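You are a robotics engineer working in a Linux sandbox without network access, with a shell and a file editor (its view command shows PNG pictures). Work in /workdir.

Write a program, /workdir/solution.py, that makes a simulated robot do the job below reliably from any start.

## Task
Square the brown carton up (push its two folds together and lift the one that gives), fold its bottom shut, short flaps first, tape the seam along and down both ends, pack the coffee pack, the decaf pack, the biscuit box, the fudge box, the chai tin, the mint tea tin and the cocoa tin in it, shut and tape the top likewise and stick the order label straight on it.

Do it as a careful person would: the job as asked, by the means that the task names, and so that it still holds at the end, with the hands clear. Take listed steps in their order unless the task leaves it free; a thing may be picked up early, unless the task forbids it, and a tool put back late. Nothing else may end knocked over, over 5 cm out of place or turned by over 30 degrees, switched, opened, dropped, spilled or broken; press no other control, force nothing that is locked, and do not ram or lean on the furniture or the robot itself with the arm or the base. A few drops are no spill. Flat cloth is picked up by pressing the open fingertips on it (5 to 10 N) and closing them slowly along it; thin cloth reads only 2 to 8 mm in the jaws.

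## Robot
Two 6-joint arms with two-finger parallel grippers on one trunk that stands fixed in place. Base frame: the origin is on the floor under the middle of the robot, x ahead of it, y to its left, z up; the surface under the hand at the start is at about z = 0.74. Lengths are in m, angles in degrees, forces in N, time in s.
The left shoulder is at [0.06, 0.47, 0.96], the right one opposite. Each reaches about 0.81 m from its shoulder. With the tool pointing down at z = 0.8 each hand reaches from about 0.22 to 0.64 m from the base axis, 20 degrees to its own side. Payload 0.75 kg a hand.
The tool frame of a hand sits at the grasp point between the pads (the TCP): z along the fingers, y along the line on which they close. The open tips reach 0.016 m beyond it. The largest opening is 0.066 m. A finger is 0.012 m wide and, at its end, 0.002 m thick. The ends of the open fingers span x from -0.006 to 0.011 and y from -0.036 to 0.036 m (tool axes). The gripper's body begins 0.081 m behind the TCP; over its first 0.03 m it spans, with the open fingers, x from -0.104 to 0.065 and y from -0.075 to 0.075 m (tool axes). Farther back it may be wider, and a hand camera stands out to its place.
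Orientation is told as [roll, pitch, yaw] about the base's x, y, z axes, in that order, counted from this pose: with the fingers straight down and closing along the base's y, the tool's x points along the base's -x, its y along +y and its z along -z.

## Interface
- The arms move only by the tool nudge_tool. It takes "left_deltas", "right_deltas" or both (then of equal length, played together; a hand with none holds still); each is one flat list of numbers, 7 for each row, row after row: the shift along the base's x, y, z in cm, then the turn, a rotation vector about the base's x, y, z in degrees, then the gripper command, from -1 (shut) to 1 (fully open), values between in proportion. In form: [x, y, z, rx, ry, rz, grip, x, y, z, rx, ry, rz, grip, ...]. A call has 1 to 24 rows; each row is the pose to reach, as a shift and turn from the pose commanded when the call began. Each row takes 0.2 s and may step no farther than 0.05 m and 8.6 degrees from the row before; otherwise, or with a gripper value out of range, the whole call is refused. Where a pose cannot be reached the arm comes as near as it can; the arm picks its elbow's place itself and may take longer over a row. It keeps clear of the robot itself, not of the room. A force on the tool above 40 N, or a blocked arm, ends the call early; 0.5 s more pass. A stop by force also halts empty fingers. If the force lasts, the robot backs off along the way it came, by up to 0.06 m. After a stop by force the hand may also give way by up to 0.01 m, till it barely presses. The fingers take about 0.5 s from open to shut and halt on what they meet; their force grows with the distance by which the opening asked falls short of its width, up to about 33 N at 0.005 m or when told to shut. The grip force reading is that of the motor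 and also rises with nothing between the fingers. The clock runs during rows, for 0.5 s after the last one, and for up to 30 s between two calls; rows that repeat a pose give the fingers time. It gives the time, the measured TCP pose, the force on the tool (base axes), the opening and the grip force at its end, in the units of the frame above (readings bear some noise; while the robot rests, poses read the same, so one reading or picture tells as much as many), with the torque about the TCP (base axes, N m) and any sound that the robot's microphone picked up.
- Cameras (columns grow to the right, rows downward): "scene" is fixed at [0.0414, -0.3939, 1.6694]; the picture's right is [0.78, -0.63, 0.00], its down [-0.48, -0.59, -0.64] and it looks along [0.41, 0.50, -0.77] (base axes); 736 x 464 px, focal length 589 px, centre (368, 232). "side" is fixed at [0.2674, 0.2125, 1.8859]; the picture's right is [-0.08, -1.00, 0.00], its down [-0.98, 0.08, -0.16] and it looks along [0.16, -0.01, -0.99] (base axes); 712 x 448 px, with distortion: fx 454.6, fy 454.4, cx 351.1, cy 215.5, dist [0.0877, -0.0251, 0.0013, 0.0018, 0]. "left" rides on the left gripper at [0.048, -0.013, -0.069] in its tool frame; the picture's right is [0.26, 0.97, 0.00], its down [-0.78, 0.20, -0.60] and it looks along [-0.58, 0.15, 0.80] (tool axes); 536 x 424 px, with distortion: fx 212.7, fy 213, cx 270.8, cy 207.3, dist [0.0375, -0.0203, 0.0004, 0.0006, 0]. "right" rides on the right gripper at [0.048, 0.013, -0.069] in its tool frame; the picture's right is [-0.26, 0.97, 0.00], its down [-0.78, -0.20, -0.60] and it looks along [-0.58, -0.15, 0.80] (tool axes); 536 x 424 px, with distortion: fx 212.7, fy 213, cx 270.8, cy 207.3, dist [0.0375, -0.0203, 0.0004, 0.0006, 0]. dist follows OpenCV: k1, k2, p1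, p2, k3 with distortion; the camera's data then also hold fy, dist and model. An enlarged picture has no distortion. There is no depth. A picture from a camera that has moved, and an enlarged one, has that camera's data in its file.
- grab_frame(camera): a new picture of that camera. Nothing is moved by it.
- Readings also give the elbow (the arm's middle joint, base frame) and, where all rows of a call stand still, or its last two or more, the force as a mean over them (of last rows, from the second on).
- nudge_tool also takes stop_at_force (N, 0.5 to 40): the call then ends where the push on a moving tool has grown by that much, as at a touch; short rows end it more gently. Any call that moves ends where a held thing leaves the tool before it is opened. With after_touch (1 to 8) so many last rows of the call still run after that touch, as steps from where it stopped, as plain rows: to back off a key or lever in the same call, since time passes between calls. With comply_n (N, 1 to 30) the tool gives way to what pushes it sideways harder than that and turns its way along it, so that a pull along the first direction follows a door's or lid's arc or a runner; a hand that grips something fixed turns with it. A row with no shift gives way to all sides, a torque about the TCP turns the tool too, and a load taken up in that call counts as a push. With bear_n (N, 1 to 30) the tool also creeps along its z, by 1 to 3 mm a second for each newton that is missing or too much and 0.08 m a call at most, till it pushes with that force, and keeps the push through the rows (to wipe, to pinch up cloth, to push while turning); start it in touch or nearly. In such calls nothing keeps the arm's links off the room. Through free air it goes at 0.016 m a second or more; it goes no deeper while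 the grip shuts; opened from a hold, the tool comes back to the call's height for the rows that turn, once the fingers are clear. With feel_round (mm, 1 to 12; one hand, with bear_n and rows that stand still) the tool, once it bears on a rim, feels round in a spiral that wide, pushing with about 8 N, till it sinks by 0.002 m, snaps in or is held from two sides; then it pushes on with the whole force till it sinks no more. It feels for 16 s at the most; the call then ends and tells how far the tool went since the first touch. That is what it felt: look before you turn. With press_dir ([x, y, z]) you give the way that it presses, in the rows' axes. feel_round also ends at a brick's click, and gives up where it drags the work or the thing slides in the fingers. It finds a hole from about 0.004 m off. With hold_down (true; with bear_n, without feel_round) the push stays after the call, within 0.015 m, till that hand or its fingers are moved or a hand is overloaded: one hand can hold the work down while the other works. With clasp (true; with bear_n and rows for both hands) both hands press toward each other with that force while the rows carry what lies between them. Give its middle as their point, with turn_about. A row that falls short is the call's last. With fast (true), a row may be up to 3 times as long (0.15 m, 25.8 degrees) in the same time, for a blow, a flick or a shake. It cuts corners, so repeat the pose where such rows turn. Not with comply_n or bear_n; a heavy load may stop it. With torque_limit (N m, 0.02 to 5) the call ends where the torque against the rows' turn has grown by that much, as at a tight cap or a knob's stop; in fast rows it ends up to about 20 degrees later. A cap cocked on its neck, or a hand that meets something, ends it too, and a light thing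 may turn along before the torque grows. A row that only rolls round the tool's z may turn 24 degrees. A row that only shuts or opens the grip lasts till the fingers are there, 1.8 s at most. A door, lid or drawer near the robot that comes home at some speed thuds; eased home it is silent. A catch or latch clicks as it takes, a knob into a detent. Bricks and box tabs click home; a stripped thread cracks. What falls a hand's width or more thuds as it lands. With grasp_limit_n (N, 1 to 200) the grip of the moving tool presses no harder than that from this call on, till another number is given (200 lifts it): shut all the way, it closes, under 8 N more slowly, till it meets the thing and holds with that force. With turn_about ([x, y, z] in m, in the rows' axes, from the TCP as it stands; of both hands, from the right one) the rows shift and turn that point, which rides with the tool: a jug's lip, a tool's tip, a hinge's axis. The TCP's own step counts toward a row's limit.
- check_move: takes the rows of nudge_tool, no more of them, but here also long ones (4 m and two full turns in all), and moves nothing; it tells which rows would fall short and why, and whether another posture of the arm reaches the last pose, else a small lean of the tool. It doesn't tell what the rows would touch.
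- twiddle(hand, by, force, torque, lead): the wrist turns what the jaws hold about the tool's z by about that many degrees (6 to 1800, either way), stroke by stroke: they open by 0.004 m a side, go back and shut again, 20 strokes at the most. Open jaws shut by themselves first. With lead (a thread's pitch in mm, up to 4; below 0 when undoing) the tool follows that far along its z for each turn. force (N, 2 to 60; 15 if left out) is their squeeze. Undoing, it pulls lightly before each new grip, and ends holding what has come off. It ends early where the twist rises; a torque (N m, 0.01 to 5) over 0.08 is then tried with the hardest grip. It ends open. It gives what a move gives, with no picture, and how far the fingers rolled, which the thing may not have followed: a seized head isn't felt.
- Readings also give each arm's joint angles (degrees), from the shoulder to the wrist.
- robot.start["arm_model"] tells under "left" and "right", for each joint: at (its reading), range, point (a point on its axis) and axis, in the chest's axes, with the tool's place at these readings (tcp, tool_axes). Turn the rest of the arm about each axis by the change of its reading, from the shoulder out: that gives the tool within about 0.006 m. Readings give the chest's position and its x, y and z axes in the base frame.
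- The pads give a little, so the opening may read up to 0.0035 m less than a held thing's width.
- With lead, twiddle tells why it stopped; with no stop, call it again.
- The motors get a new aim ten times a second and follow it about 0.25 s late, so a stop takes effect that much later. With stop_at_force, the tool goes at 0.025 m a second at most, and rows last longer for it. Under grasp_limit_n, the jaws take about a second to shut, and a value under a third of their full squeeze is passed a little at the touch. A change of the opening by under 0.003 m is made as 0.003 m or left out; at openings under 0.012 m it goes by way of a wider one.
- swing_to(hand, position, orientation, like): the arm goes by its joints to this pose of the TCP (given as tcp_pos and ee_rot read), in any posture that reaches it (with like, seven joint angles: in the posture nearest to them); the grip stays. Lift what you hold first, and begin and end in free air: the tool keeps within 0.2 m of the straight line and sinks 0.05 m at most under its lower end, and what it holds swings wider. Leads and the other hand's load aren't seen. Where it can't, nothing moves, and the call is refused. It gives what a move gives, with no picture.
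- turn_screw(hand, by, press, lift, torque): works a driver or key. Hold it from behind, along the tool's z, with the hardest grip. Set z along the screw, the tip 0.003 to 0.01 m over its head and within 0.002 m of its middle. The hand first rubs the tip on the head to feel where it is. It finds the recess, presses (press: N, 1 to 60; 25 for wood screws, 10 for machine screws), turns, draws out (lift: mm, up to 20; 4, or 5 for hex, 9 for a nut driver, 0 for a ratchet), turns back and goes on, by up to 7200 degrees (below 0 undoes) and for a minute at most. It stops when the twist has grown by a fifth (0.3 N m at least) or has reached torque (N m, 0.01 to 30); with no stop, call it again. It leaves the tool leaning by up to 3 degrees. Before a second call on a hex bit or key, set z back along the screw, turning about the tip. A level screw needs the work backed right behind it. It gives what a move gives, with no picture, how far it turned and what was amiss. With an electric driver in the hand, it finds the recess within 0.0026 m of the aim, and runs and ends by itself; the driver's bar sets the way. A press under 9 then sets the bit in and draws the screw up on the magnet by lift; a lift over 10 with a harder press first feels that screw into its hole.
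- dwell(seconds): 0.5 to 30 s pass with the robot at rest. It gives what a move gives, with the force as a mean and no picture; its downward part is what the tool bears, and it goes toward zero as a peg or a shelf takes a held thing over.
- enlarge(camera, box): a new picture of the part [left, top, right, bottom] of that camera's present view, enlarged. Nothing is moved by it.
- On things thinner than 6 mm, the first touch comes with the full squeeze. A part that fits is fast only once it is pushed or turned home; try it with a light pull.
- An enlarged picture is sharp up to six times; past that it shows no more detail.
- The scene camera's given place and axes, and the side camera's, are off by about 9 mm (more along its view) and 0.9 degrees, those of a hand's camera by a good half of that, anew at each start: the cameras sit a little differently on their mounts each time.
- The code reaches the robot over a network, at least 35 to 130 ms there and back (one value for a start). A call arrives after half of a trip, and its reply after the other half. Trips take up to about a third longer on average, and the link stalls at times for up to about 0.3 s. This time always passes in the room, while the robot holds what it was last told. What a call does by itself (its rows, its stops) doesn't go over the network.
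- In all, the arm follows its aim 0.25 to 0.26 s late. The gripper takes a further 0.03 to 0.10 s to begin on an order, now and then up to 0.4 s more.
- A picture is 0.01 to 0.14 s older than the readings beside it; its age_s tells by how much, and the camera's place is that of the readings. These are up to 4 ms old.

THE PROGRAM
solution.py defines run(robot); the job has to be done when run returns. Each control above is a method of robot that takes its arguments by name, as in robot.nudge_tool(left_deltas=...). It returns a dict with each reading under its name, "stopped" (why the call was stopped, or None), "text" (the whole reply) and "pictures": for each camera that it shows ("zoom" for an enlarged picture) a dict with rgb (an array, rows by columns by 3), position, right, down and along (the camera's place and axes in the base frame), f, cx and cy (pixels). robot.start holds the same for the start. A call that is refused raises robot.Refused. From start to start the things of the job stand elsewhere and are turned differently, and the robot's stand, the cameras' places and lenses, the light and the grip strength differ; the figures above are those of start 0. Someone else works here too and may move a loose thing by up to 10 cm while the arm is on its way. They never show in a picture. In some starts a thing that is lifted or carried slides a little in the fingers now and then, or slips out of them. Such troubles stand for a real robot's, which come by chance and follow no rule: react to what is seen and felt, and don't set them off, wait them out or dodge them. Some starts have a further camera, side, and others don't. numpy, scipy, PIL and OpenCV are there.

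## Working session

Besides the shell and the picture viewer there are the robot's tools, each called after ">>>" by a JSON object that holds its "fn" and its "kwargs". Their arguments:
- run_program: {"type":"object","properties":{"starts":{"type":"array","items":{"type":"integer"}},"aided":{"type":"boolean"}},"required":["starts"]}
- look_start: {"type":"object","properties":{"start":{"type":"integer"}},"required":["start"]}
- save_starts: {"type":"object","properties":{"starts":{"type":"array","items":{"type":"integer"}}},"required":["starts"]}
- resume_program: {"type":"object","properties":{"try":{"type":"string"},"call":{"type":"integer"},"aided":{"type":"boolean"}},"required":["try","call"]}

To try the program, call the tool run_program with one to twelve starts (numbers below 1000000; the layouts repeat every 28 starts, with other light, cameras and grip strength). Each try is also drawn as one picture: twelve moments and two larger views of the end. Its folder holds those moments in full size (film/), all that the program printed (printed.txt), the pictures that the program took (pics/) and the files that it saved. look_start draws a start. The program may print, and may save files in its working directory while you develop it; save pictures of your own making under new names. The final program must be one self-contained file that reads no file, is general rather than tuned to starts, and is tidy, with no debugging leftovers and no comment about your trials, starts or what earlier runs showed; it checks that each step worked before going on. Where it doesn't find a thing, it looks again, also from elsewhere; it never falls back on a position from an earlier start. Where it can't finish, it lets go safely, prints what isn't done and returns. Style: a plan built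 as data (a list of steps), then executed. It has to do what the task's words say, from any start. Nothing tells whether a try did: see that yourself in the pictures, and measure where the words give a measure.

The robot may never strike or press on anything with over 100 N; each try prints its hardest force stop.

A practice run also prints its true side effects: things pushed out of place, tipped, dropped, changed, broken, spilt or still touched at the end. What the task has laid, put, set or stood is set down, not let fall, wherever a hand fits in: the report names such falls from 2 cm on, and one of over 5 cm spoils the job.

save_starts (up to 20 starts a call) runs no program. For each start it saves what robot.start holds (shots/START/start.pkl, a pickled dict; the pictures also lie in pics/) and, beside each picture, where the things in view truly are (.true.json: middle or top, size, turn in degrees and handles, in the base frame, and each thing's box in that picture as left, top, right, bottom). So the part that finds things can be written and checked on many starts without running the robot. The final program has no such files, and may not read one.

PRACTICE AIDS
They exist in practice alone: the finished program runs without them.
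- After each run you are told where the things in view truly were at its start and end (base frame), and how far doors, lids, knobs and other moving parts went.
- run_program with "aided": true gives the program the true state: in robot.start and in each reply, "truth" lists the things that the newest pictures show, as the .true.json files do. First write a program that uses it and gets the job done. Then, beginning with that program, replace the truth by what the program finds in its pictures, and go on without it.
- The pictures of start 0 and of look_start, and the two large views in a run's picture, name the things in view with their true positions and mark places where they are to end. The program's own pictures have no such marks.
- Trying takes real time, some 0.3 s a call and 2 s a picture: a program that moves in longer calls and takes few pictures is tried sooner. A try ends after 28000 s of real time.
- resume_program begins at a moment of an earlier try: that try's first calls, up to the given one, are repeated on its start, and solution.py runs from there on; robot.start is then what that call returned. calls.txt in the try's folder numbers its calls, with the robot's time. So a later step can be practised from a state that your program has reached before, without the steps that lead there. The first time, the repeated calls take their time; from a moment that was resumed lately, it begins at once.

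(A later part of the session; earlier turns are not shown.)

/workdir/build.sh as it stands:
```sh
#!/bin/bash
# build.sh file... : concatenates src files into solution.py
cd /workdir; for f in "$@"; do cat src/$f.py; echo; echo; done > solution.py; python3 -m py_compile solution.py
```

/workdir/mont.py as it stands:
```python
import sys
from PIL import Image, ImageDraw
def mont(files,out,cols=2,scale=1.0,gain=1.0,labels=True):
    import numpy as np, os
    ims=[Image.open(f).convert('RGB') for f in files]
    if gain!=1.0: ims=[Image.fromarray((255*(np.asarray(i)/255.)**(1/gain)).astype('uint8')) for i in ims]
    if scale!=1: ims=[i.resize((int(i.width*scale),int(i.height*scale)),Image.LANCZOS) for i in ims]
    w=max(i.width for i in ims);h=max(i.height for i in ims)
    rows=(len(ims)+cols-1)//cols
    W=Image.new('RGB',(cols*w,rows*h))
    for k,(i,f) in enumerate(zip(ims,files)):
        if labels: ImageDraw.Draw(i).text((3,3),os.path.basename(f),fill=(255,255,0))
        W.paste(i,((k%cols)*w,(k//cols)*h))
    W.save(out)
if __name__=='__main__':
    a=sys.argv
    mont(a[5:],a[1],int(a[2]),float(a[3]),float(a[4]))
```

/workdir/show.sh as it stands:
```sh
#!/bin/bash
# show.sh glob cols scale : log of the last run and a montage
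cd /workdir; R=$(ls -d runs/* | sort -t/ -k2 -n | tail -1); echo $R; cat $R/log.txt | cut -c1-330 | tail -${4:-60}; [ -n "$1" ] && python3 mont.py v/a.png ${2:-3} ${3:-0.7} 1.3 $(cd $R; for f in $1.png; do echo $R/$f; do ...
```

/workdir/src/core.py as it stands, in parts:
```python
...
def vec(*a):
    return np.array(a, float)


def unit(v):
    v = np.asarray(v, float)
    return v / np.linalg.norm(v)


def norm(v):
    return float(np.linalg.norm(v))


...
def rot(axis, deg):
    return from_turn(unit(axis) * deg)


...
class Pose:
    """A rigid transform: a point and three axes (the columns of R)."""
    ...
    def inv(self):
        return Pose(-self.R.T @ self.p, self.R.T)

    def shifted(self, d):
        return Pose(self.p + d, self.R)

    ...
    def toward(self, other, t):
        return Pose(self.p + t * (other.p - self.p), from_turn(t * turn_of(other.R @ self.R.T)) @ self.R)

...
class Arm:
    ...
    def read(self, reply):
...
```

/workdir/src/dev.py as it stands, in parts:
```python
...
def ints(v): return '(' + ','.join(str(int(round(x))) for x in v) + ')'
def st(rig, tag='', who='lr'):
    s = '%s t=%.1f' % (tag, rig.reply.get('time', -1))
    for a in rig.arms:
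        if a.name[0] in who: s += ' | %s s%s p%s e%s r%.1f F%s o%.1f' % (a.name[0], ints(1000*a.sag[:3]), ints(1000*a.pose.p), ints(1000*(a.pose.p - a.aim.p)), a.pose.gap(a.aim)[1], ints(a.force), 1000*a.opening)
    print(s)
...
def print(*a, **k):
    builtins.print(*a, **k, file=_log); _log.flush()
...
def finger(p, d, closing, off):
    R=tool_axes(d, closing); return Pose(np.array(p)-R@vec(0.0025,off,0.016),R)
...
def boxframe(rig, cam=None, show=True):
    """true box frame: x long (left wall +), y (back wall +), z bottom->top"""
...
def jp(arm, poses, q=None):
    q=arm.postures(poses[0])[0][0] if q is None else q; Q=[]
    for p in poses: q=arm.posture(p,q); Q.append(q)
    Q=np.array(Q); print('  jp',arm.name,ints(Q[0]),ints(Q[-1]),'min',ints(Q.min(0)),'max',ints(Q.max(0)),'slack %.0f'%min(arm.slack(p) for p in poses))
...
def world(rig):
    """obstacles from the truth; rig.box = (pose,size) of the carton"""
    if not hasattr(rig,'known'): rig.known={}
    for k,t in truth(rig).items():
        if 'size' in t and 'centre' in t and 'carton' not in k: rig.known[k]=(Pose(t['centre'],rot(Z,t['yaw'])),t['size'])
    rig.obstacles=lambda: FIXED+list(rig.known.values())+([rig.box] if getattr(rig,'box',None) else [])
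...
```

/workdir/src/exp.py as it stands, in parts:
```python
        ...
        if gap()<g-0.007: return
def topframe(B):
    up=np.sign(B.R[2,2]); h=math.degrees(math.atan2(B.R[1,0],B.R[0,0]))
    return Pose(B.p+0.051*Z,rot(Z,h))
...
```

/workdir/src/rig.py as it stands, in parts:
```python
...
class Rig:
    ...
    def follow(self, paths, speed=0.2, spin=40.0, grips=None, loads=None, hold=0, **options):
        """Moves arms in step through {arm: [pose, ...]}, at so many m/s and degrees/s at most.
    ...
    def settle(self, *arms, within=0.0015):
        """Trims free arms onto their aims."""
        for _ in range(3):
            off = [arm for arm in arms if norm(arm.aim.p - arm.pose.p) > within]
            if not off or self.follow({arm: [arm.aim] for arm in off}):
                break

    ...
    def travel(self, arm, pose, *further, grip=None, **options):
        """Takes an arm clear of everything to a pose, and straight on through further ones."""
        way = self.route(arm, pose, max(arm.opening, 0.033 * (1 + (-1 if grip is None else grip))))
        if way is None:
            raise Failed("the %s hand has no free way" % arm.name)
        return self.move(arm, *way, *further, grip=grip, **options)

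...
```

>>> {"fn": "resume_program", "kwargs": {"try": "049_start4", "call": 27, "aided": true}}

```text
start 4: the program ran to its end; ended at 72 s after 38 calls; force stops 0; side effects: none; picture: runs/057_start4/film.png
truly, at the start (base frame, m): brown carton middle [0.4, -0.085, 0.742], turned -90.0 degrees; coffee pack middle [0.304, 0.172, 0.757], turned -114.0 degrees; brown carton inside top [0.355, -0.085, 0.828], turned -90.0 degrees; decaf pack middle [0.42, 0.333, 0.757], turned 74.0 degrees; biscuit box middle [0.461, 0.151, 0.755], turned 24.0 degrees; fudge box middle [0.603, -0.041, 0.754], turned -148.0 degrees; chai tin middle [0.575, 0.096, 0.758], turned 164.0 degrees; mint tea tin middle [0.5, 0.245, 0.758], turned 106.0 degrees; cocoa tin middle [0.618, 0.211, 0.758], turned 14.0 degrees; order label middle [0.645, -0.47, 0.815], turned -90.0 degrees; brown carton left bottom flap middle [0.31, -0.05, 0.749], turned to 0.0 degrees (shut 90.0, open 0.0); brown carton front bottom flap middle [0.306, -0.085, 0.742], turned to 0.0 degrees (shut 90.0, open 0.0); brown carton left wall middle [0.4, -0.05, 0.749], turned to 2.0 degrees (shut 90.0, open 0.0); brown carton back bottom flap middle [0.306, -0.255, 0.752], turned to 0.0 degrees (shut 90.0, open 0.0); brown carton back wall middle [0.4, -0.255, 0.752], turned to 178.0 degrees (shut 90.0, open 0.0); brown carton left top flap middle [0.49, -0.05, 0.749], turned to 0.0 degrees (shut 90.0, open 0.0)
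truly, at the end (base frame, m): brown carton middle [0.392, -0.156, 0.876], turned -37.0 degrees; coffee pack middle [0.304, 0.172, 0.757], turned -114.0 degrees; brown carton inside top [0.444, -0.087, 0.921], turned -37.0 degrees; decaf pack middle [0.42, 0.333, 0.757], turned 74.0 degrees; biscuit box middle [0.461, 0.151, 0.755], turned 24.0 degrees; fudge box middle [0.604, -0.04, 0.754], turned -148.0 degrees; chai tin middle [0.575, 0.096, 0.758], turned 164.0 degrees; mint tea tin middle [0.5, 0.245, 0.758], turned 106.0 degrees; cocoa tin middle [0.618, 0.211, 0.758], turned 14.0 degrees; order label middle [0.645, -0.47, 0.815], turned -90.0 degrees; brown carton left bottom flap middle [0.362, -0.027, 0.966], turned to 0.1 degrees (shut 90.0, open 0.0); brown carton front bottom flap middle [0.392, -0.156, 0.97], turned to 0.0 degrees (shut 90.0, open 0.0); brown carton left wall middle [0.362, -0.027, 0.876], turned to 76.5 degrees (shut 90.0, open 0.0); brown carton back bottom flap middle [0.525, -0.045, 0.97], turned to 0.0 degrees (shut 90.0, open 0.0); brown carton right bottom flap middle [0.555, -0.174, 0.966], turned to 0.9 degrees (shut 90.0, open 0.0); brown carton back wall middle [0.525, -0.045, 0.876], turned to 103.5 degrees (shut 90.0, open 0.0)
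truly, parts that move: brown carton left bottom flap turns from 90 (shut) to 0 (open) degrees: 0 at the start, 0 to 0.1 on the way, 0.1 at the end; brown carton front bottom flap turns from 90 (shut) to 0 (open) degrees: 0 at the start, 0 to 0 on the way, 0 at the end; brown carton left wall turns from 90 (shut) to 0 (open) degrees: 2 at the start, 2 to 91.9 on the way, 76.5 at the end; brown carton back bottom flap turns from 90 (shut) to 0 (open) degrees: 0 at the start, 0 to 0 on the way, 0 at the end; brown carton back wall turns from 90 (shut) to 0 (open) degrees: 178 at the start, 88.1 to 178 on the way, 103.5 at the end; brown carton left top flap turns from 90 (shut) to 0 (open) degrees: 0 at the start, 0 to 0 on the way, -0 at the end; brown carton right wall turns from 90 (shut) to 0 (open) degrees: 91.9 at the start, 74.3 to 91.9 on the way, 74.3 at the end; brown carton right bottom flap turns from 90 (shut) to 0 (open) degrees: 0 at the start, 0 to 0.9 on the way, 0.9 at the end
```

```bash
cd /workdir; ./show.sh | cut -c1-200
```

```text
runs/057_start4
    B(399,-101,829) hd89.6 up(100,-1,0) phi91.9 res0.6 backB=0 backT=0 rightB=0 rightT=0
clasp t=50.0 | l s(2,1,-4) p(381,41,858) e(0,-1,-2) r0.2 F(-1,8,4) o0.0 | r s(0,-1,-4) p(379,-242,858) e(0,1,-2) r0.1 F(-1,-7,3) o0.0
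0 (396,-95,901) (998,-8,-61) (1000,-6,1) 80.8 tips (120,29,-16) (-131,27,-15) (44,30,120,146,62,-103) (8,21,141,121,82,-110)
1 (443,-94,900) (993,-4,-119) (1000,-6,1) 79.0 tips (120,30,-16) (-130,27,-17) (40,34,112,140,60,-98) (7,25,131,118,80,-104)
2 (491,-95,898) (992,-15,-127) (1000,-6,1) 79.0 tips (120,30,-16) (-130,27,-16) (35,39,102,133,58,-91) (6,30,120,115,77,-98)
3 (390,-44,896) (956,-2,-294) (1000,-6,1) 79.0 tips (119,31,-16) (-131,28,-17) (38,27,128,141,67,-104) (19,22,138,131,78,-110)
4 (389,-144,897) (950,-22,-311) (1000,-6,1) 78.9 tips (120,30,-16) (-130,28,-17) (50,34,112,152,57,-104) (-3,21,142,109,86,-109)
5 (390,-97,896) (946,-10,-324) (1000,-6,1) 78.9 tips (119,31,-16) (-131,28,-18) (45,31,120,146,62,-103) (8,21,141,120,82,-110)
6 (384,-96,910) (960,-17,-279) (966,-6,260) 78.9 tips (119,31,-18) (-131,29,-18) (45,31,121,148,68,-118) (8,22,142,121,88,-125)
7 (384,-94,908) (995,-23,-92) (865,-6,501) 76.5 tips (118,32,-19) (-132,29,-18) (45,34,120,147,75,-134) (8,27,141,120,95,-143)
8 (378,-93,909) (903,-10,-430) (966,-6,260) 75.7 tips (117,32,-18) (-132,29,-19) (45,30,121,147,68,-118) (9,22,142,122,88,-125)
9 (376,-92,914) (760,-13,-650) (1000,-6,1) 75.5 tips (117,32,-19) (-132,29,-20) (44,27,120,146,60,-102) (8,17,142,120,80,-107)
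10 (374,-93,918) (567,-7,-824) (966,-6,-258) 75.5 tips (117,32,-18) (-132,29,-20) (44,24,119,140,52,-83) (8,12,140,116,73,-86)
11 (376,-92,923) (344,-8,-939) (867,-6,-499) 75.5 tips (117,33,-17) (-133,29,-20) (42,23,116,131,46,-61) (8,11,136,109,68,-65)
12 (378,-92,926) (230,-7,-973) (767,-6,-642) 74.6 tips (117,33,-17) (-133,28,-20) (41,23,113,124,44,-45) (7,10,133,104,66,-50)
13 (384,-91,927) (197,9,-980) (644,-6,-765) 74.3 tips (117,33,-16) (-133,27,-19) (39,23,110,116,42,-28) (7,11,130,98,65,-36)
14 (459,-101,876) (0,0,-1000) (531,-6,-847) 76.5 tips (115,58,-74) (-26,-124,-74) (40,24,108,109,43,-16) (8,12,127,94,65,-25)
    B(459,-101,876) hd143.0 up(0,0,-100) phi76.5 res0.4 backB=0 frontB=0 leftB=0 rightB=1
```

```bash
cd /workdir; cat > src/exp_clasp.py <<'EOF'
def stand(rig,N=9,at=(0.004,-0.008),dip=28):
    L,R=rig.arms
    B=boxframe(rig,'scene'); rig.box=(B,(0.25,0.18,0.275)); world(rig)
    def hand(s,P,out=0):
        n=s*P.R[:,0]; d=unit(-n*math.cos(math.radians(dip))-Z*math.sin(math.radians(dip)))
        side=np.cross(Z,n); roll=rot(P.R[:,0],-45)@P.R[:,1]*-s
        return finger(P@vec(s*(0.1255+out),*at),d,side*(roll@side)+np.cross(side,d)*np.sign(np.cross(side,d)[2])*roll[2],0)
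    E=Pose(vec(0.42,-0.05,0.877),np.column_stack([Y,X,-Z]))
    P=lambda t: B.toward(E,t).shifted(Z*(0.03+0.04*math.sin(math.pi*t)**0.7-0.01*t))
    for a in rig.arms: jp(a,[hand(a.side,P(t)) for t in np.linspace(0,1,11)]); print(hand(a.side,B).R[:,0],hand(a.side,E).R[:,0])
    for arm in (R,L): rig.travel(arm,hand(arm.side,B,0.04),hand(arm.side,B,0.008),grip=-1)
    rig.settle(L,R)
    def carry(path,force,**o):
        return rig.follow({a:[hand(a.side,P) for P in path] for a in rig.arms},loads={a:[-a.side*force*P.R[:,0] for P in path] for a in rig.arms},touching=rig.arms,**o)
    gap=lambda: norm(L.pose@vec(0.0025,0,0.016)-R.pose@vec(0.0025,0,0.016))
    carry([B],0,speed=0.03); carry([B],N); st(rig,'clasp'); g=gap()
    carry([B.shifted(0.03*Z)],N,speed=0.1)
    for t in np.arange(1,9)/8:
        carry([P(t-1/16),P(t)],N,speed=0.1,spin=30)
        Bt=boxframe(rig,'scene',False); print(t,ints(1000*Bt.p),ints(1000*Bt.R[:,2]),ints(1000*P(t).R[:,2]),'%.1f'%rig.phi,'tips',*[ints(1000*(Bt.inv()@(a.pose@vec(0.0025,y,0.016)))) for a,y in ((L,0),(R,0))],ints(L.joints),ints(R.joints))
        if gap()<g-0.007: return
    carry([E],N,speed=0.03); carry([E],0); rig.follow({a:[hand(a.side,E,0.05)] for a in rig.arms},speed=0.08)
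    return True
EOF
python3 - <<'EOF'
s=open('/workdir/src/exp.py').read()
open('/workdir/src/exp.py','w').write('START=4\n'+s[s.index('def topframe'):])
EOF
./build.sh core see calib rig dev exp_clasp exp
```

```text
(no output)
```

>>> {"fn": "resume_program", "kwargs": {"try": "049_start4", "call": 27, "aided": true}}

```text
start 4: the program ran to its end; ended at 54 s after 16 calls; force stops 0; side effects: none; picture: runs/058_start4/film.png
truly, at the start (base frame, m): brown carton middle [0.4, -0.085, 0.742], turned -90.0 degrees; coffee pack middle [0.304, 0.172, 0.757], turned -114.0 degrees; brown carton inside top [0.355, -0.085, 0.828], turned -90.0 degrees; decaf pack middle [0.42, 0.333, 0.757], turned 74.0 degrees; biscuit box middle [0.461, 0.151, 0.755], turned 24.0 degrees; fudge box middle [0.603, -0.041, 0.754], turned -148.0 degrees; chai tin middle [0.575, 0.096, 0.758], turned 164.0 degrees; mint tea tin middle [0.5, 0.245, 0.758], turned 106.0 degrees; cocoa tin middle [0.618, 0.211, 0.758], turned 14.0 degrees; order label middle [0.645, -0.47, 0.815], turned -90.0 degrees; brown carton left bottom flap middle [0.31, -0.05, 0.749], turned to 0.0 degrees (shut 90.0, open 0.0); brown carton front bottom flap middle [0.306, -0.085, 0.742], turned to 0.0 degrees (shut 90.0, open 0.0); brown carton left wall middle [0.4, -0.05, 0.749], turned to 2.0 degrees (shut 90.0, open 0.0); brown carton back bottom flap middle [0.306, -0.255, 0.752], turned to 0.0 degrees (shut 90.0, open 0.0); brown carton back wall middle [0.4, -0.255, 0.752], turned to 178.0 degrees (shut 90.0, open 0.0); brown carton left top flap middle [0.49, -0.05, 0.749], turned to 0.0 degrees (shut 90.0, open 0.0)
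truly, at the end (base frame, m): brown carton middle [0.4, -0.106, 0.742], turned -93.0 degrees; coffee pack middle [0.304, 0.172, 0.757], turned -114.0 degrees; decaf pack middle [0.42, 0.333, 0.757], turned 74.0 degrees; biscuit box middle [0.461, 0.151, 0.755], turned 24.0 degrees; fudge box middle [0.603, -0.041, 0.754], turned -148.0 degrees; chai tin middle [0.575, 0.096, 0.758], turned 164.0 degrees; mint tea tin middle [0.5, 0.245, 0.758], turned 106.0 degrees; cocoa tin middle [0.618, 0.211, 0.758], turned 14.0 degrees; order label middle [0.645, -0.47, 0.815], turned -90.0 degrees; brown carton left wall middle [0.407, 0.022, 0.829], turned to 94.5 degrees (shut 90.0, open 0.0); brown carton right wall middle [0.393, -0.221, 0.829], turned to 94.5 degrees (shut 90.0, open 0.0); brown carton back wall middle [0.401, -0.093, 0.915], turned to 85.5 degrees (shut 90.0, open 0.0); brown carton left bottom flap middle [0.318, 0.027, 0.829], turned to -0.0 degrees (shut 90.0, open 0.0); brown carton right top flap middle [0.483, -0.226, 0.828], turned to 0.0 degrees (shut 90.0, open 0.0); brown carton right bottom flap middle [0.304, -0.216, 0.828], turned to -0.0 degrees (shut 90.0, open 0.0); brown carton left top flap middle [0.497, 0.017, 0.829], turned to -0.0 degrees (shut 90.0, open 0.0)
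truly, parts that move: brown carton left bottom flap turns from 90 (shut) to 0 (open) degrees: 0 at the start, 0 to 0 on the way, -0 at the end; brown carton front bottom flap turns from 90 (shut) to 0 (open) degrees: 0 at the start, 0 to 0 on the way, 0 at the end; brown carton left wall turns from 90 (shut) to 0 (open) degrees: 2 at the start, 2 to 108.3 on the way, 94.5 at the end; brown carton back bottom flap turns from 90 (shut) to 0 (open) degrees: 0 at the start, 0 to 0 on the way, 0 at the end; brown carton back wall turns from 90 (shut) to 0 (open) degrees: 178 at the start, 71.7 to 178 on the way, 85.5 at the end; brown carton left top flap turns from 90 (shut) to 0 (open) degrees: 0 at the start, 0 to 0 on the way, -0 at the end; brown carton right wall turns from 90 (shut) to 0 (open) degrees: 91.9 at the start, 91.2 to 108.3 on the way, 94.5 at the end; brown carton right bottom flap turns from 90 (shut) to 0 (open) degrees: 0 at the start, 0 to 0 on the way, -0 at the end
```

```bash
cd /workdir; ./show.sh 'a?' 3 0.6 2>&1 | cut -c1-200
```

```text
runs/058_start4
    B(399,-101,829) hd89.6 up(100,-1,0) phi91.9 res0.6 backB=0 backT=0 rightB=0 rightT=0
  jp left (39,33,103,92,44,-78) (30,27,103,82,50,19) min (30,25,102,80,44,-78) max (39,33,103,92,50,19) slack 37
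[-0.7043  0.3367 -0.625 ] [-0.7071 -0.332   0.6243]
  jp right (8,22,124,84,63,-99) (15,22,113,82,61,5) min (8,16,113,79,61,-99) max (15,22,124,84,63,5) slack 48
[-0.7084 -0.3279 -0.625 ] [-0.7071  0.332   0.6243]
clasp t=49.1 | l s(1,-2,-1) p(394,38,840) e(1,-1,-1) r0.4 F(1,8,1) o0.0 | r s(2,0,-2) p(395,-241,841) e(3,-1,0) r0.7 F(-5,-10,4) o0.0
0.125 (399,-98,828) (1000,-6,1) (981,-5,-194) 93.4 tips (128,56,-7) (-123,61,-5) (38,30,103,88,44,-61) (9,19,123,82,63,-82)
0.25 (399,-95,828) (1000,-6,1) (924,-5,-382) 95.0 tips (131,73,-1) (-119,78,0) (37,28,102,84,45,-46) (10,17,121,80,63,-66)
0.375 (400,-94,849) (999,-50,4) (832,-4,-555) 108.3 tips (141,43,-6) (-94,87,3) (36,26,102,83,45,-33) (12,16,119,80,63,-52)
    B(400,-98,842) hd86.7 up(100,-6,0) phi102.6 res0.5 leftB=0 leftT=0 rightB=0 rightT=0
Traceback (most recent call last):
  File "/workdir/mont.py", line 17, in <module>
    mont(a[5:],a[1],int(a[2]),float(a[3]),float(a[4]))
    ~~~~^^^^^^^^^^^^^^^^^^^^^^^^^^^^^^^^^^^^^^^^^^^^^^
  File "/workdir/mont.py", line 5, in mont
    ims=[Image.open(f).convert('RGB') for f in files]
         ~~~~~~~~~~^^^
FileNotFoundError: [Errno 2] No such file or directory: 'runs/058_start4/a?.png'
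```

```bash
cd /workdir; ls; ls src; wc -l src/*; cat build.sh show.sh
```

```text
__pycache__
build.sh
cal
calib1.py
mont.py
pics
runs
shots
show.sh
solution.py
src
start0
t1.py
t10.py
t11.py
t12.py
t13.py
t14.py
t15.py
t16.py
t17.py
t18.py
t19.py
t2.py
t20.py
t21.py
t3.py
t4.py
t5.py
t6.py
t7.py
t8.py
t9.py
tools.py
truecal.pkl
v
calib.py
core.py
dev.py
exp.py
exp_clasp.py
exp_fold.py
exp_old.py
exp_square.py
exp_stand.py
exp_straddle.py
rig.py
see.py
   83 src/calib.py
  199 src/core.py
  116 src/dev.py
   22 src/exp.py
   23 src/exp_clasp.py
   17 src/exp_fold.py
   25 src/exp_old.py
   25 src/exp_square.py
   42 src/exp_stand.py
   33 src/exp_straddle.py
  133 src/rig.py
  283 src/see.py
 1001 total
#!/bin/bash
# build.sh file... : concatenates src files into solution.py
cd /workdir; for f in "$@"; do cat src/$f.py; echo; echo; done > solution.py; python3 -m py_compile solution.py
#!/bin/bash
# show.sh glob cols scale : log of the last run and a montage
cd /workdir; R=$(ls -d runs/* | sort -t/ -k2 -n | tail -1); echo $R; cat $R/log.txt | cut -c1-330 | tail -${4:-60}; [ -n "$1" ] && python3 mont.py v/a.png ${2:-3} ${3:-0.7} 1.3 $(cd $R; for f in $1.png; do echo $R/$f; done)
```

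```bash
cd /workdir; cat src/core.py src/rig.py
```

```text
import math
import numpy as np
import cv2
from scipy.spatial.transform import Rotation
from scipy.spatial import ConvexHull

# ---------------------------------------------------------------- geometry

X, Y, Z = np.eye(3)
DOWN = np.diag([-1.0, 1.0, -1.0])


def vec(*a):
    return np.array(a, float)


def unit(v):
    v = np.asarray(v, float)
    return v / np.linalg.norm(v)


def norm(v):
    return float(np.linalg.norm(v))


def from_turn(v):
    """The rotation of a rotation vector in degrees."""
    return cv2.Rodrigues(np.radians(v))[0]


def rot(axis, deg):
    return from_turn(unit(axis) * deg)


def turn_of(R):
    """The rotation vector of a rotation, in degrees."""
    return np.degrees(Rotation.from_matrix(R).as_rotvec())


def heading(deg):
    return vec(math.cos(math.radians(deg)), math.sin(math.radians(deg)), 0.0)


def wrap(deg, period=360.0):
    return (deg + period / 2) % period - period / 2


class Pose:
    """A rigid transform: a point and three axes (the columns of R)."""

    def __init__(self, p=(0, 0, 0), R=None):
        self.p = np.array(p, float)
        self.R = np.eye(3) if R is None else np.array(R, float)

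    def __matmul__(self, other):
        if isinstance(other, Pose):
            return Pose(self.p + self.R @ other.p, self.R @ other.R)
        return np.asarray(other, float) @ self.R.T + self.p

    def inv(self):
        return Pose(-self.R.T @ self.p, self.R.T)

    def shifted(self, d):
        return Pose(self.p + d, self.R)

    def turned(self, axis, deg, about=None):
        about = self.p if about is None else about
        Q = rot(axis, deg)
        return Pose(about + Q @ (self.p - about), Q @ self.R)

    def toward(self, other, t):
        return Pose(self.p + t * (other.p - self.p), from_turn(t * turn_of(other.R @ self.R.T)) @ self.R)

    def gap(self, other):
        return norm(other.p - self.p), norm(turn_of(other.R @ self.R.T))


def tool_axes(along, closing):
    """Tool axes with the fingers along one direction, closing as near as can be along another."""
    z = unit(along)
    y = unit(closing - z * np.dot(closing, z))
    return np.column_stack([np.cross(y, z), y, z])


# ---------------------------------------------------------------- arms

UPPER_ARM, UPPER_BEND, FOREARM, HAND = 0.3059, 11.31, 0.300, 0.200
JOINT_DRAG = vec(0.13, 0.62, 0.40, 0.28, 0.18, 0.22)  # degrees by which friction holds each joint back
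JOINT_STIFFNESS = vec(1.25, 5.5, 4.8, 1.0, 2.1, 0.8)  # N m for each degree
# the corners of the hand's rail, its two cameras and its motor, in tool axes
HAND_HULL = np.array([[x, y, z] for x in (-0.02, 0.02) for y in (-0.075, -0.04, 0.04, 0.075) for z in (-0.081, -0.111)]
                     + [[0.065, y, z] for y in (-0.025, 0.025) for z in (-0.06, -0.095)]
                     + [[x, y, z] for x in (-0.104, -0.065) for y in (-0.025, 0.025) for z in (-0.095, -0.145)]
                     + [[x, y, z] for x in (-0.035, 0.035) for y in (-0.035, 0.035) for z in (-0.14, -0.19, -0.235)])
# balls (x, y, z, radius) that cover one finger, counted from its pad, and the rest of the hand, in tool axes
FINGER_BALLS = np.array([[0.0025, 0.001, 0.011, 0.006], [0.002, 0.006, -0.012, 0.010], [0, 0.011, -0.036, 0.014], [0, 0.015, -0.06, 0.019]])
HAND_BALLS = np.array([[0, y, -0.098, 0.026] for y in (-0.055, -0.02, 0.02, 0.055)]
                      + [[0.045, 0, -0.078, 0.028], [-0.082, 0, -0.12, 0.035], [-0.045, 0, -0.11, 0.02],
                         [0, 0, -0.14, 0.042], [0, 0, -0.19, 0.045], [0, 0, -0.22, 0.048]])
BEAM_FRONT, BEAM_TOP = 0.16, 0.85  # the beam that carries the arms
JOINT_RANGE = np.array([[-175, 175], [-104, 70], [2, 178], [-175, 175], [-105, 126], [-175, 175]], float)


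class Arm:
    """One arm: its kinematics, its last reading and the pose that it is told to hold."""

    def __init__(self, name, start):
        self.name = name
        self.side = 1.0 if name == "left" else -1.0
        self.shoulder = np.array(start["arm_model"][name]["point"][1]) + start["chest position"]
        self.offsets, self.lens = np.zeros(6), Pose()
        self.read(start)
        self.aim, self.sent = self.pose, self.told
        self.sag, self.sense, self.load = np.zeros(6), np.zeros(6), np.zeros(3)
        self.grip = 1.0 if self.opening > 0.06 else -1.0
        self.carried = np.zeros((0, 4))

    def read(self, reply):
        get = lambda key: reply[self.name + "_" + key]
        self.told = Pose(get("tcp_pos"), Rotation.from_euler("xyz", get("ee_rot"), degrees=True).as_matrix() @ DOWN)
        self.joints = np.delete(np.array(get("joint angles"), float), 2)
        self.pose = self.correction(self.joints) @ self.told
        self.force = np.array(get("force"), float)
        self.torque = np.array(get("ft_torque"), float)
        self.opening = get("opening")

    def correction(self, q):
        """What the joints' offsets do to the tool's pose in this posture."""
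        return self.chain(q + self.offsets)[2] @ self.chain(q)[2].inv()

    def posture(self, pose, near):
        """The joint readings, nearest to the given ones, at which the tool truly has this pose."""
        q = min(self.postures(pose)[0], key=lambda q: np.abs(wrap(q - near)).sum())
        return q - self.offsets

    def give(self, q, force):
        """By how much the joints give way when the tool pushes with a force."""
        if not force.any():
            return np.zeros(6)
        at = self.chain(q)[2].p
        return vec(*[(self.chain(q + step)[2].p - at) @ force for step in np.degrees(1e-4) * np.eye(6)]) / 1e-4 / JOINT_STIFFNESS

    def order(self, pose, force, before):
        """The pose to command, so that the tool truly gets to this one and pushes there with a force, and its posture."""
        q = self.posture(pose, before)
        self.sense = np.clip(self.sense + wrap(q - before) / 0.1, -1, 1)
        lead = self.chain(q + JOINT_DRAG * self.sense + self.give(q, force))[2] @ self.chain(q + self.offsets)[2].inv()
        order = lead @ pose
        return Pose(order.p + self.sag[:3], from_turn(self.sag[3:]) @ order.R), q

    def learn_sag(self):
        """Takes what a free move fell short by as the arm's sag."""
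        miss = np.r_[self.aim.p - self.pose.p, turn_of(self.aim.R @ self.pose.R.T)]
        most = vec(0.012, 0.012, 0.03, 6, 6, 6)
        self.sag = np.clip(self.sag + 0.8 * miss, -most, most)

    def slack(self, pose):
        """How many degrees (or thrice as many millimetres) the arm has to spare at this pose; below 0 it can't take it."""
        (q, _), span = self.postures(pose)
        hull = pose @ HAND_HULL
        beam = np.maximum(hull[:, 0] - BEAM_FRONT, hull[:, 2] - BEAM_TOP).min()
        return min((q - JOINT_RANGE[:, 0]).min(), (JOINT_RANGE[:, 1] - q).min(), q[4] - 8,
                   (UPPER_ARM + FOREARM - 0.008 - span) / 0.003, beam / 0.003)

    def chain(self, q):
        """The elbow, the wrist and the tool pose at these joint angles."""
        base = rot(Z, -self.side * q[0])
        elbow = self.shoulder + base @ rot(Y, q[1] + UPPER_BEND) @ Z * UPPER_ARM
        fore = base @ rot(Y, q[1] + q[2])
        wrist = elbow + fore @ Z * FOREARM
        R = fore @ rot(Z, -self.side * q[3]) @ rot(Y, q[4]) @ rot(Z, -self.side * q[5])
        return elbow, wrist, Pose(wrist + R @ Z * HAND, R)

    def balls(self, q, opening):
        """Balls that cover the arm at these joint angles, and what it carries."""
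        elbow, wrist, tool = self.chain(q)
        finger = FINGER_BALLS + vec(0, opening / 2, 0, 0)
        hand = np.vstack([finger, finger * vec(1, -1, 1, 1), HAND_BALLS, self.carried])
        share = np.linspace(0.2, 1, 5)[:, None]
        links = np.vstack([self.shoulder + share * (elbow - self.shoulder), wrist + share * (elbow - wrist)])
        return np.vstack([tool @ hand[:, :3], links]), np.r_[hand[:, 3], np.full(len(links), 0.045)]

    def postures(self, pose):
        """The two sets of joint angles (elbow up) that give a tool pose, and how far the wrist is stretched out."""
        w = pose.p - pose.R[:, 2] * HAND - self.shoulder
        span = norm(w)
        d = min(max(span, 0.05), UPPER_ARM + FOREARM - 1e-6)
        yaw = math.degrees(math.atan2(w[1], w[0]))
        lean = math.degrees(math.atan2(math.hypot(w[0], w[1]), w[2]))
        inner = math.degrees(math.acos((UPPER_ARM ** 2 + d * d - FOREARM ** 2) / (2 * UPPER_ARM * d)))
        bend = math.degrees(math.acos((d * d - UPPER_ARM ** 2 - FOREARM ** 2) / (2 * UPPER_ARM * FOREARM)))
        q1, q2 = lean - inner - UPPER_BEND, bend + UPPER_BEND
        M = (rot(Z, yaw) @ rot(Y, q1 + q2)).T @ pose.R
        b = math.degrees(math.acos(min(1.0, max(-1.0, M[2, 2]))))
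        a = math.degrees(math.atan2(M[1, 2], M[0, 2]))
        c = math.degrees(math.atan2(M[2, 1], -M[2, 0]))
        s = -self.side
        return [vec(s * yaw, q1, q2, wrap(s * a), b, wrap(s * c)),
                vec(s * yaw, q1, q2, wrap(s * a + 180), -b, wrap(s * c + 180))], span
# ---------------------------------------------------------------- moving

ROW_TIME, MOST_ROWS = 0.2, 24
JOINT_SWEEP = vec(1, 1, 1, 0.6, 0.6, 0.55)  # how much each joint moves the hand, by comparison
EASY_RANGE = np.array([[-90, 110], [-60, 62], [25, 160], [-165, 165], [15, 118], [-168, 168]], float)


class Failed(Exception):
    """A step can't be done."""


class Rig:
    """Moves the two arms along paths of absolute poses."""

    def __init__(self, robot):
        self.robot = robot
        self.left, self.right = Arm("left", robot.start), Arm("right", robot.start)
        self.arms = [self.left, self.right]
        self.reply = robot.start
        self.obstacles = list

    def take(self, reply):
        self.reply = reply
        for arm in self.arms:
            arm.read(reply)
        stopped = reply.get("stopped") or ("out of reach" if "out of reach" in reply["text"] else None)
        if stopped:
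            for arm in self.arms:
                arm.aim, arm.sent, arm.sense, arm.load = arm.pose, arm.told, np.zeros(6), np.zeros(3)
        return stopped

    def play(self, rows, touching=(), **options):
        """Plays {arm: [(pose, grip, force), ...]}; gives the reason if it was stopped."""
        count = max(len(r) for r in rows.values())
        calls = -(-count // MOST_ROWS)
        size = -(-count // calls)
        for first in range(0, count, size):
            args = dict(options)
            for arm, own in rows.items():
                own = (own + [own[-1]] * count)[first:min(first + size, count)]
                numbers, q = [], arm.posture(arm.aim if arm in touching else arm.pose, arm.joints)
                for pose, grip, force in own:
                    order, q = arm.order(pose, force, q)
                    numbers += [*(100 * (order.p - arm.sent.p)), *turn_of(order.R @ arm.sent.R.T), grip]
                args[arm.name + "_deltas"] = [float(v) for v in numbers]
                arm.aim, arm.sent, arm.grip, arm.load = pose, order, grip, force
            stopped = self.take(self.robot.nudge_tool(**args))
            if stopped:
                return stopped
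        for arm in rows:
            if arm not in touching:
                arm.learn_sag()
        return None

    def follow(self, paths, speed=0.2, spin=40.0, grips=None, loads=None, hold=0, **options):
        """Moves arms in step through {arm: [pose, ...]}, at so many m/s and degrees/s at most.

        `loads` gives the force with which an arm is to push, for all of its poses or for each; the others let up.
        """
        rows = {arm: [] for arm in paths}
        legs = max(len(p) for p in paths.values())
        filled = lambda first, rest: [first] + list(rest) + [rest[-1]] * (legs - len(rest))
        way = {arm: filled(arm.aim, p) for arm, p in paths.items()}
        load = {arm: filled(arm.load, np.atleast_2d((loads or {}).get(arm, np.zeros(3)))) for arm in paths}
        for k in range(legs):
            gaps = np.array([[*way[arm][k].gap(way[arm][k + 1]), norm(load[arm][k + 1] - load[arm][k])] for arm in paths])
            n = max(1, math.ceil((gaps / vec(speed, spin, 15.0)).max() / ROW_TIME - 1e-6))
            for arm in paths:
                grip = (grips or {}).get(arm, arm.grip)
                rows[arm] += [(way[arm][k].toward(way[arm][k + 1], t), grip, (1 - t) * load[arm][k] + t * load[arm][k + 1])
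                              for t in np.arange(1, n + 1) / n]
        for r in rows.values():
            r += [r[-1]] * hold
        return self.play(rows, **options)

    def move(self, arm, *poses, grip=None, load=None, **options):
        return self.follow({arm: poses}, grips={} if grip is None else {arm: grip}, loads={} if load is None else {arm: load}, **options)

    def push(self, arm, *poses, speed=0.05, **options):
        """A move in touch with something."""
        return self.move(arm, *poses, speed=speed, touching=[arm], **options)

    def settle(self, *arms, within=0.0015):
        """Trims free arms onto their aims."""
        for _ in range(3):
            off = [arm for arm in arms if norm(arm.aim.p - arm.pose.p) > within]
            if not off or self.follow({arm: [arm.aim] for arm in off}):
                break

    def clearance(self, arm, opening):
        """A function that gives the free room round an arm at some joint angles."""
        other = self.arms[arm is self.left]
        others, radii = other.balls(other.joints + other.offsets, other.opening)
        blocks = self.obstacles()
        at, axes, half = (np.array(part) for part in zip(*[(pose.p, pose.R, np.array(size) / 2) for pose, size in blocks]))

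        def room(q):
            points, own = arm.balls(q, opening)
            beyond = np.abs((points - at[:, None]) @ axes) - half[:, None]
            apart = np.linalg.norm(np.maximum(beyond, 0), axis=2) + np.minimum(beyond.max(2), 0)
            between = np.linalg.norm(points - others[:, None], axis=2) - radii[:, None] - 0.01
            return (np.vstack([apart, between]) - own).min()
        return room

    def route(self, arm, pose, opening, margin=0.025):
        """Poses along a free way to a pose, straight in the joint angles but for a detour or two; nothing if there is none."""
        room = self.clearance(arm, opening)
        first, last = arm.posture(arm.aim, arm.joints) + arm.offsets, arm.postures(pose)[0][0]
        ends = [(q, room(q) - 0.002) for q in (first, last)]
        steps = lambda a, b, size: np.linspace(a, b, 1 + math.ceil(np.abs((b - a) * JOINT_SWEEP).max() / size + 1e-6))[1:]
        needed = lambda q: min(margin, *[spare + 0.0008 * max(0, np.abs((q - end) * JOINT_SWEEP).max() - 3) for end, spare in ends])
        free = lambda a, b: all(room(q) > needed(q) for size in (12, 2.5) for q in steps(a, b, size))
        length = lambda way: np.linalg.norm(np.diff(way, axis=0) * JOINT_SWEEP, axis=1).sum()
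        dice = np.random.default_rng(0)
        detour = lambda t, spread: np.clip(first + t * (last - first) + dice.normal(0, spread, 6) * vec(1, 1, 1, 1.3, 1.3, 2), *EASY_RANGE.T)
        ways = [[first, last]] + sorted(([first, detour(dice.random(), dice.uniform(5, 30)), last] for _ in range(300)), key=length)
        ways += sorted(([first, detour(0.1, 20), detour(0.9, 20), last] for _ in range(600)), key=length)
        for way in ways:
            if all(room(q) > margin for q in way[1:-1]) and all(free(a, b) for a, b in zip(way, way[1:])):
                return [arm.chain(q)[2] for a, b in zip(way, way[1:]) for q in steps(a, b, 4)][:-1] + [pose]
        return None

    def travel(self, arm, pose, *further, grip=None, **options):
        """Takes an arm clear of everything to a pose, and straight on through further ones."""
        way = self.route(arm, pose, max(arm.opening, 0.033 * (1 + (-1 if grip is None else grip))))
        if way is None:
            raise Failed("the %s hand has no free way" % arm.name)
        return self.move(arm, *way, *further, grip=grip, **options)

    def look(self, camera):
        self.shot = self.robot.grab_frame(camera=camera)
        arm = next((arm for arm in self.arms if arm.name == camera), None)
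        return View(self.shot["pictures"][camera], arm)
```

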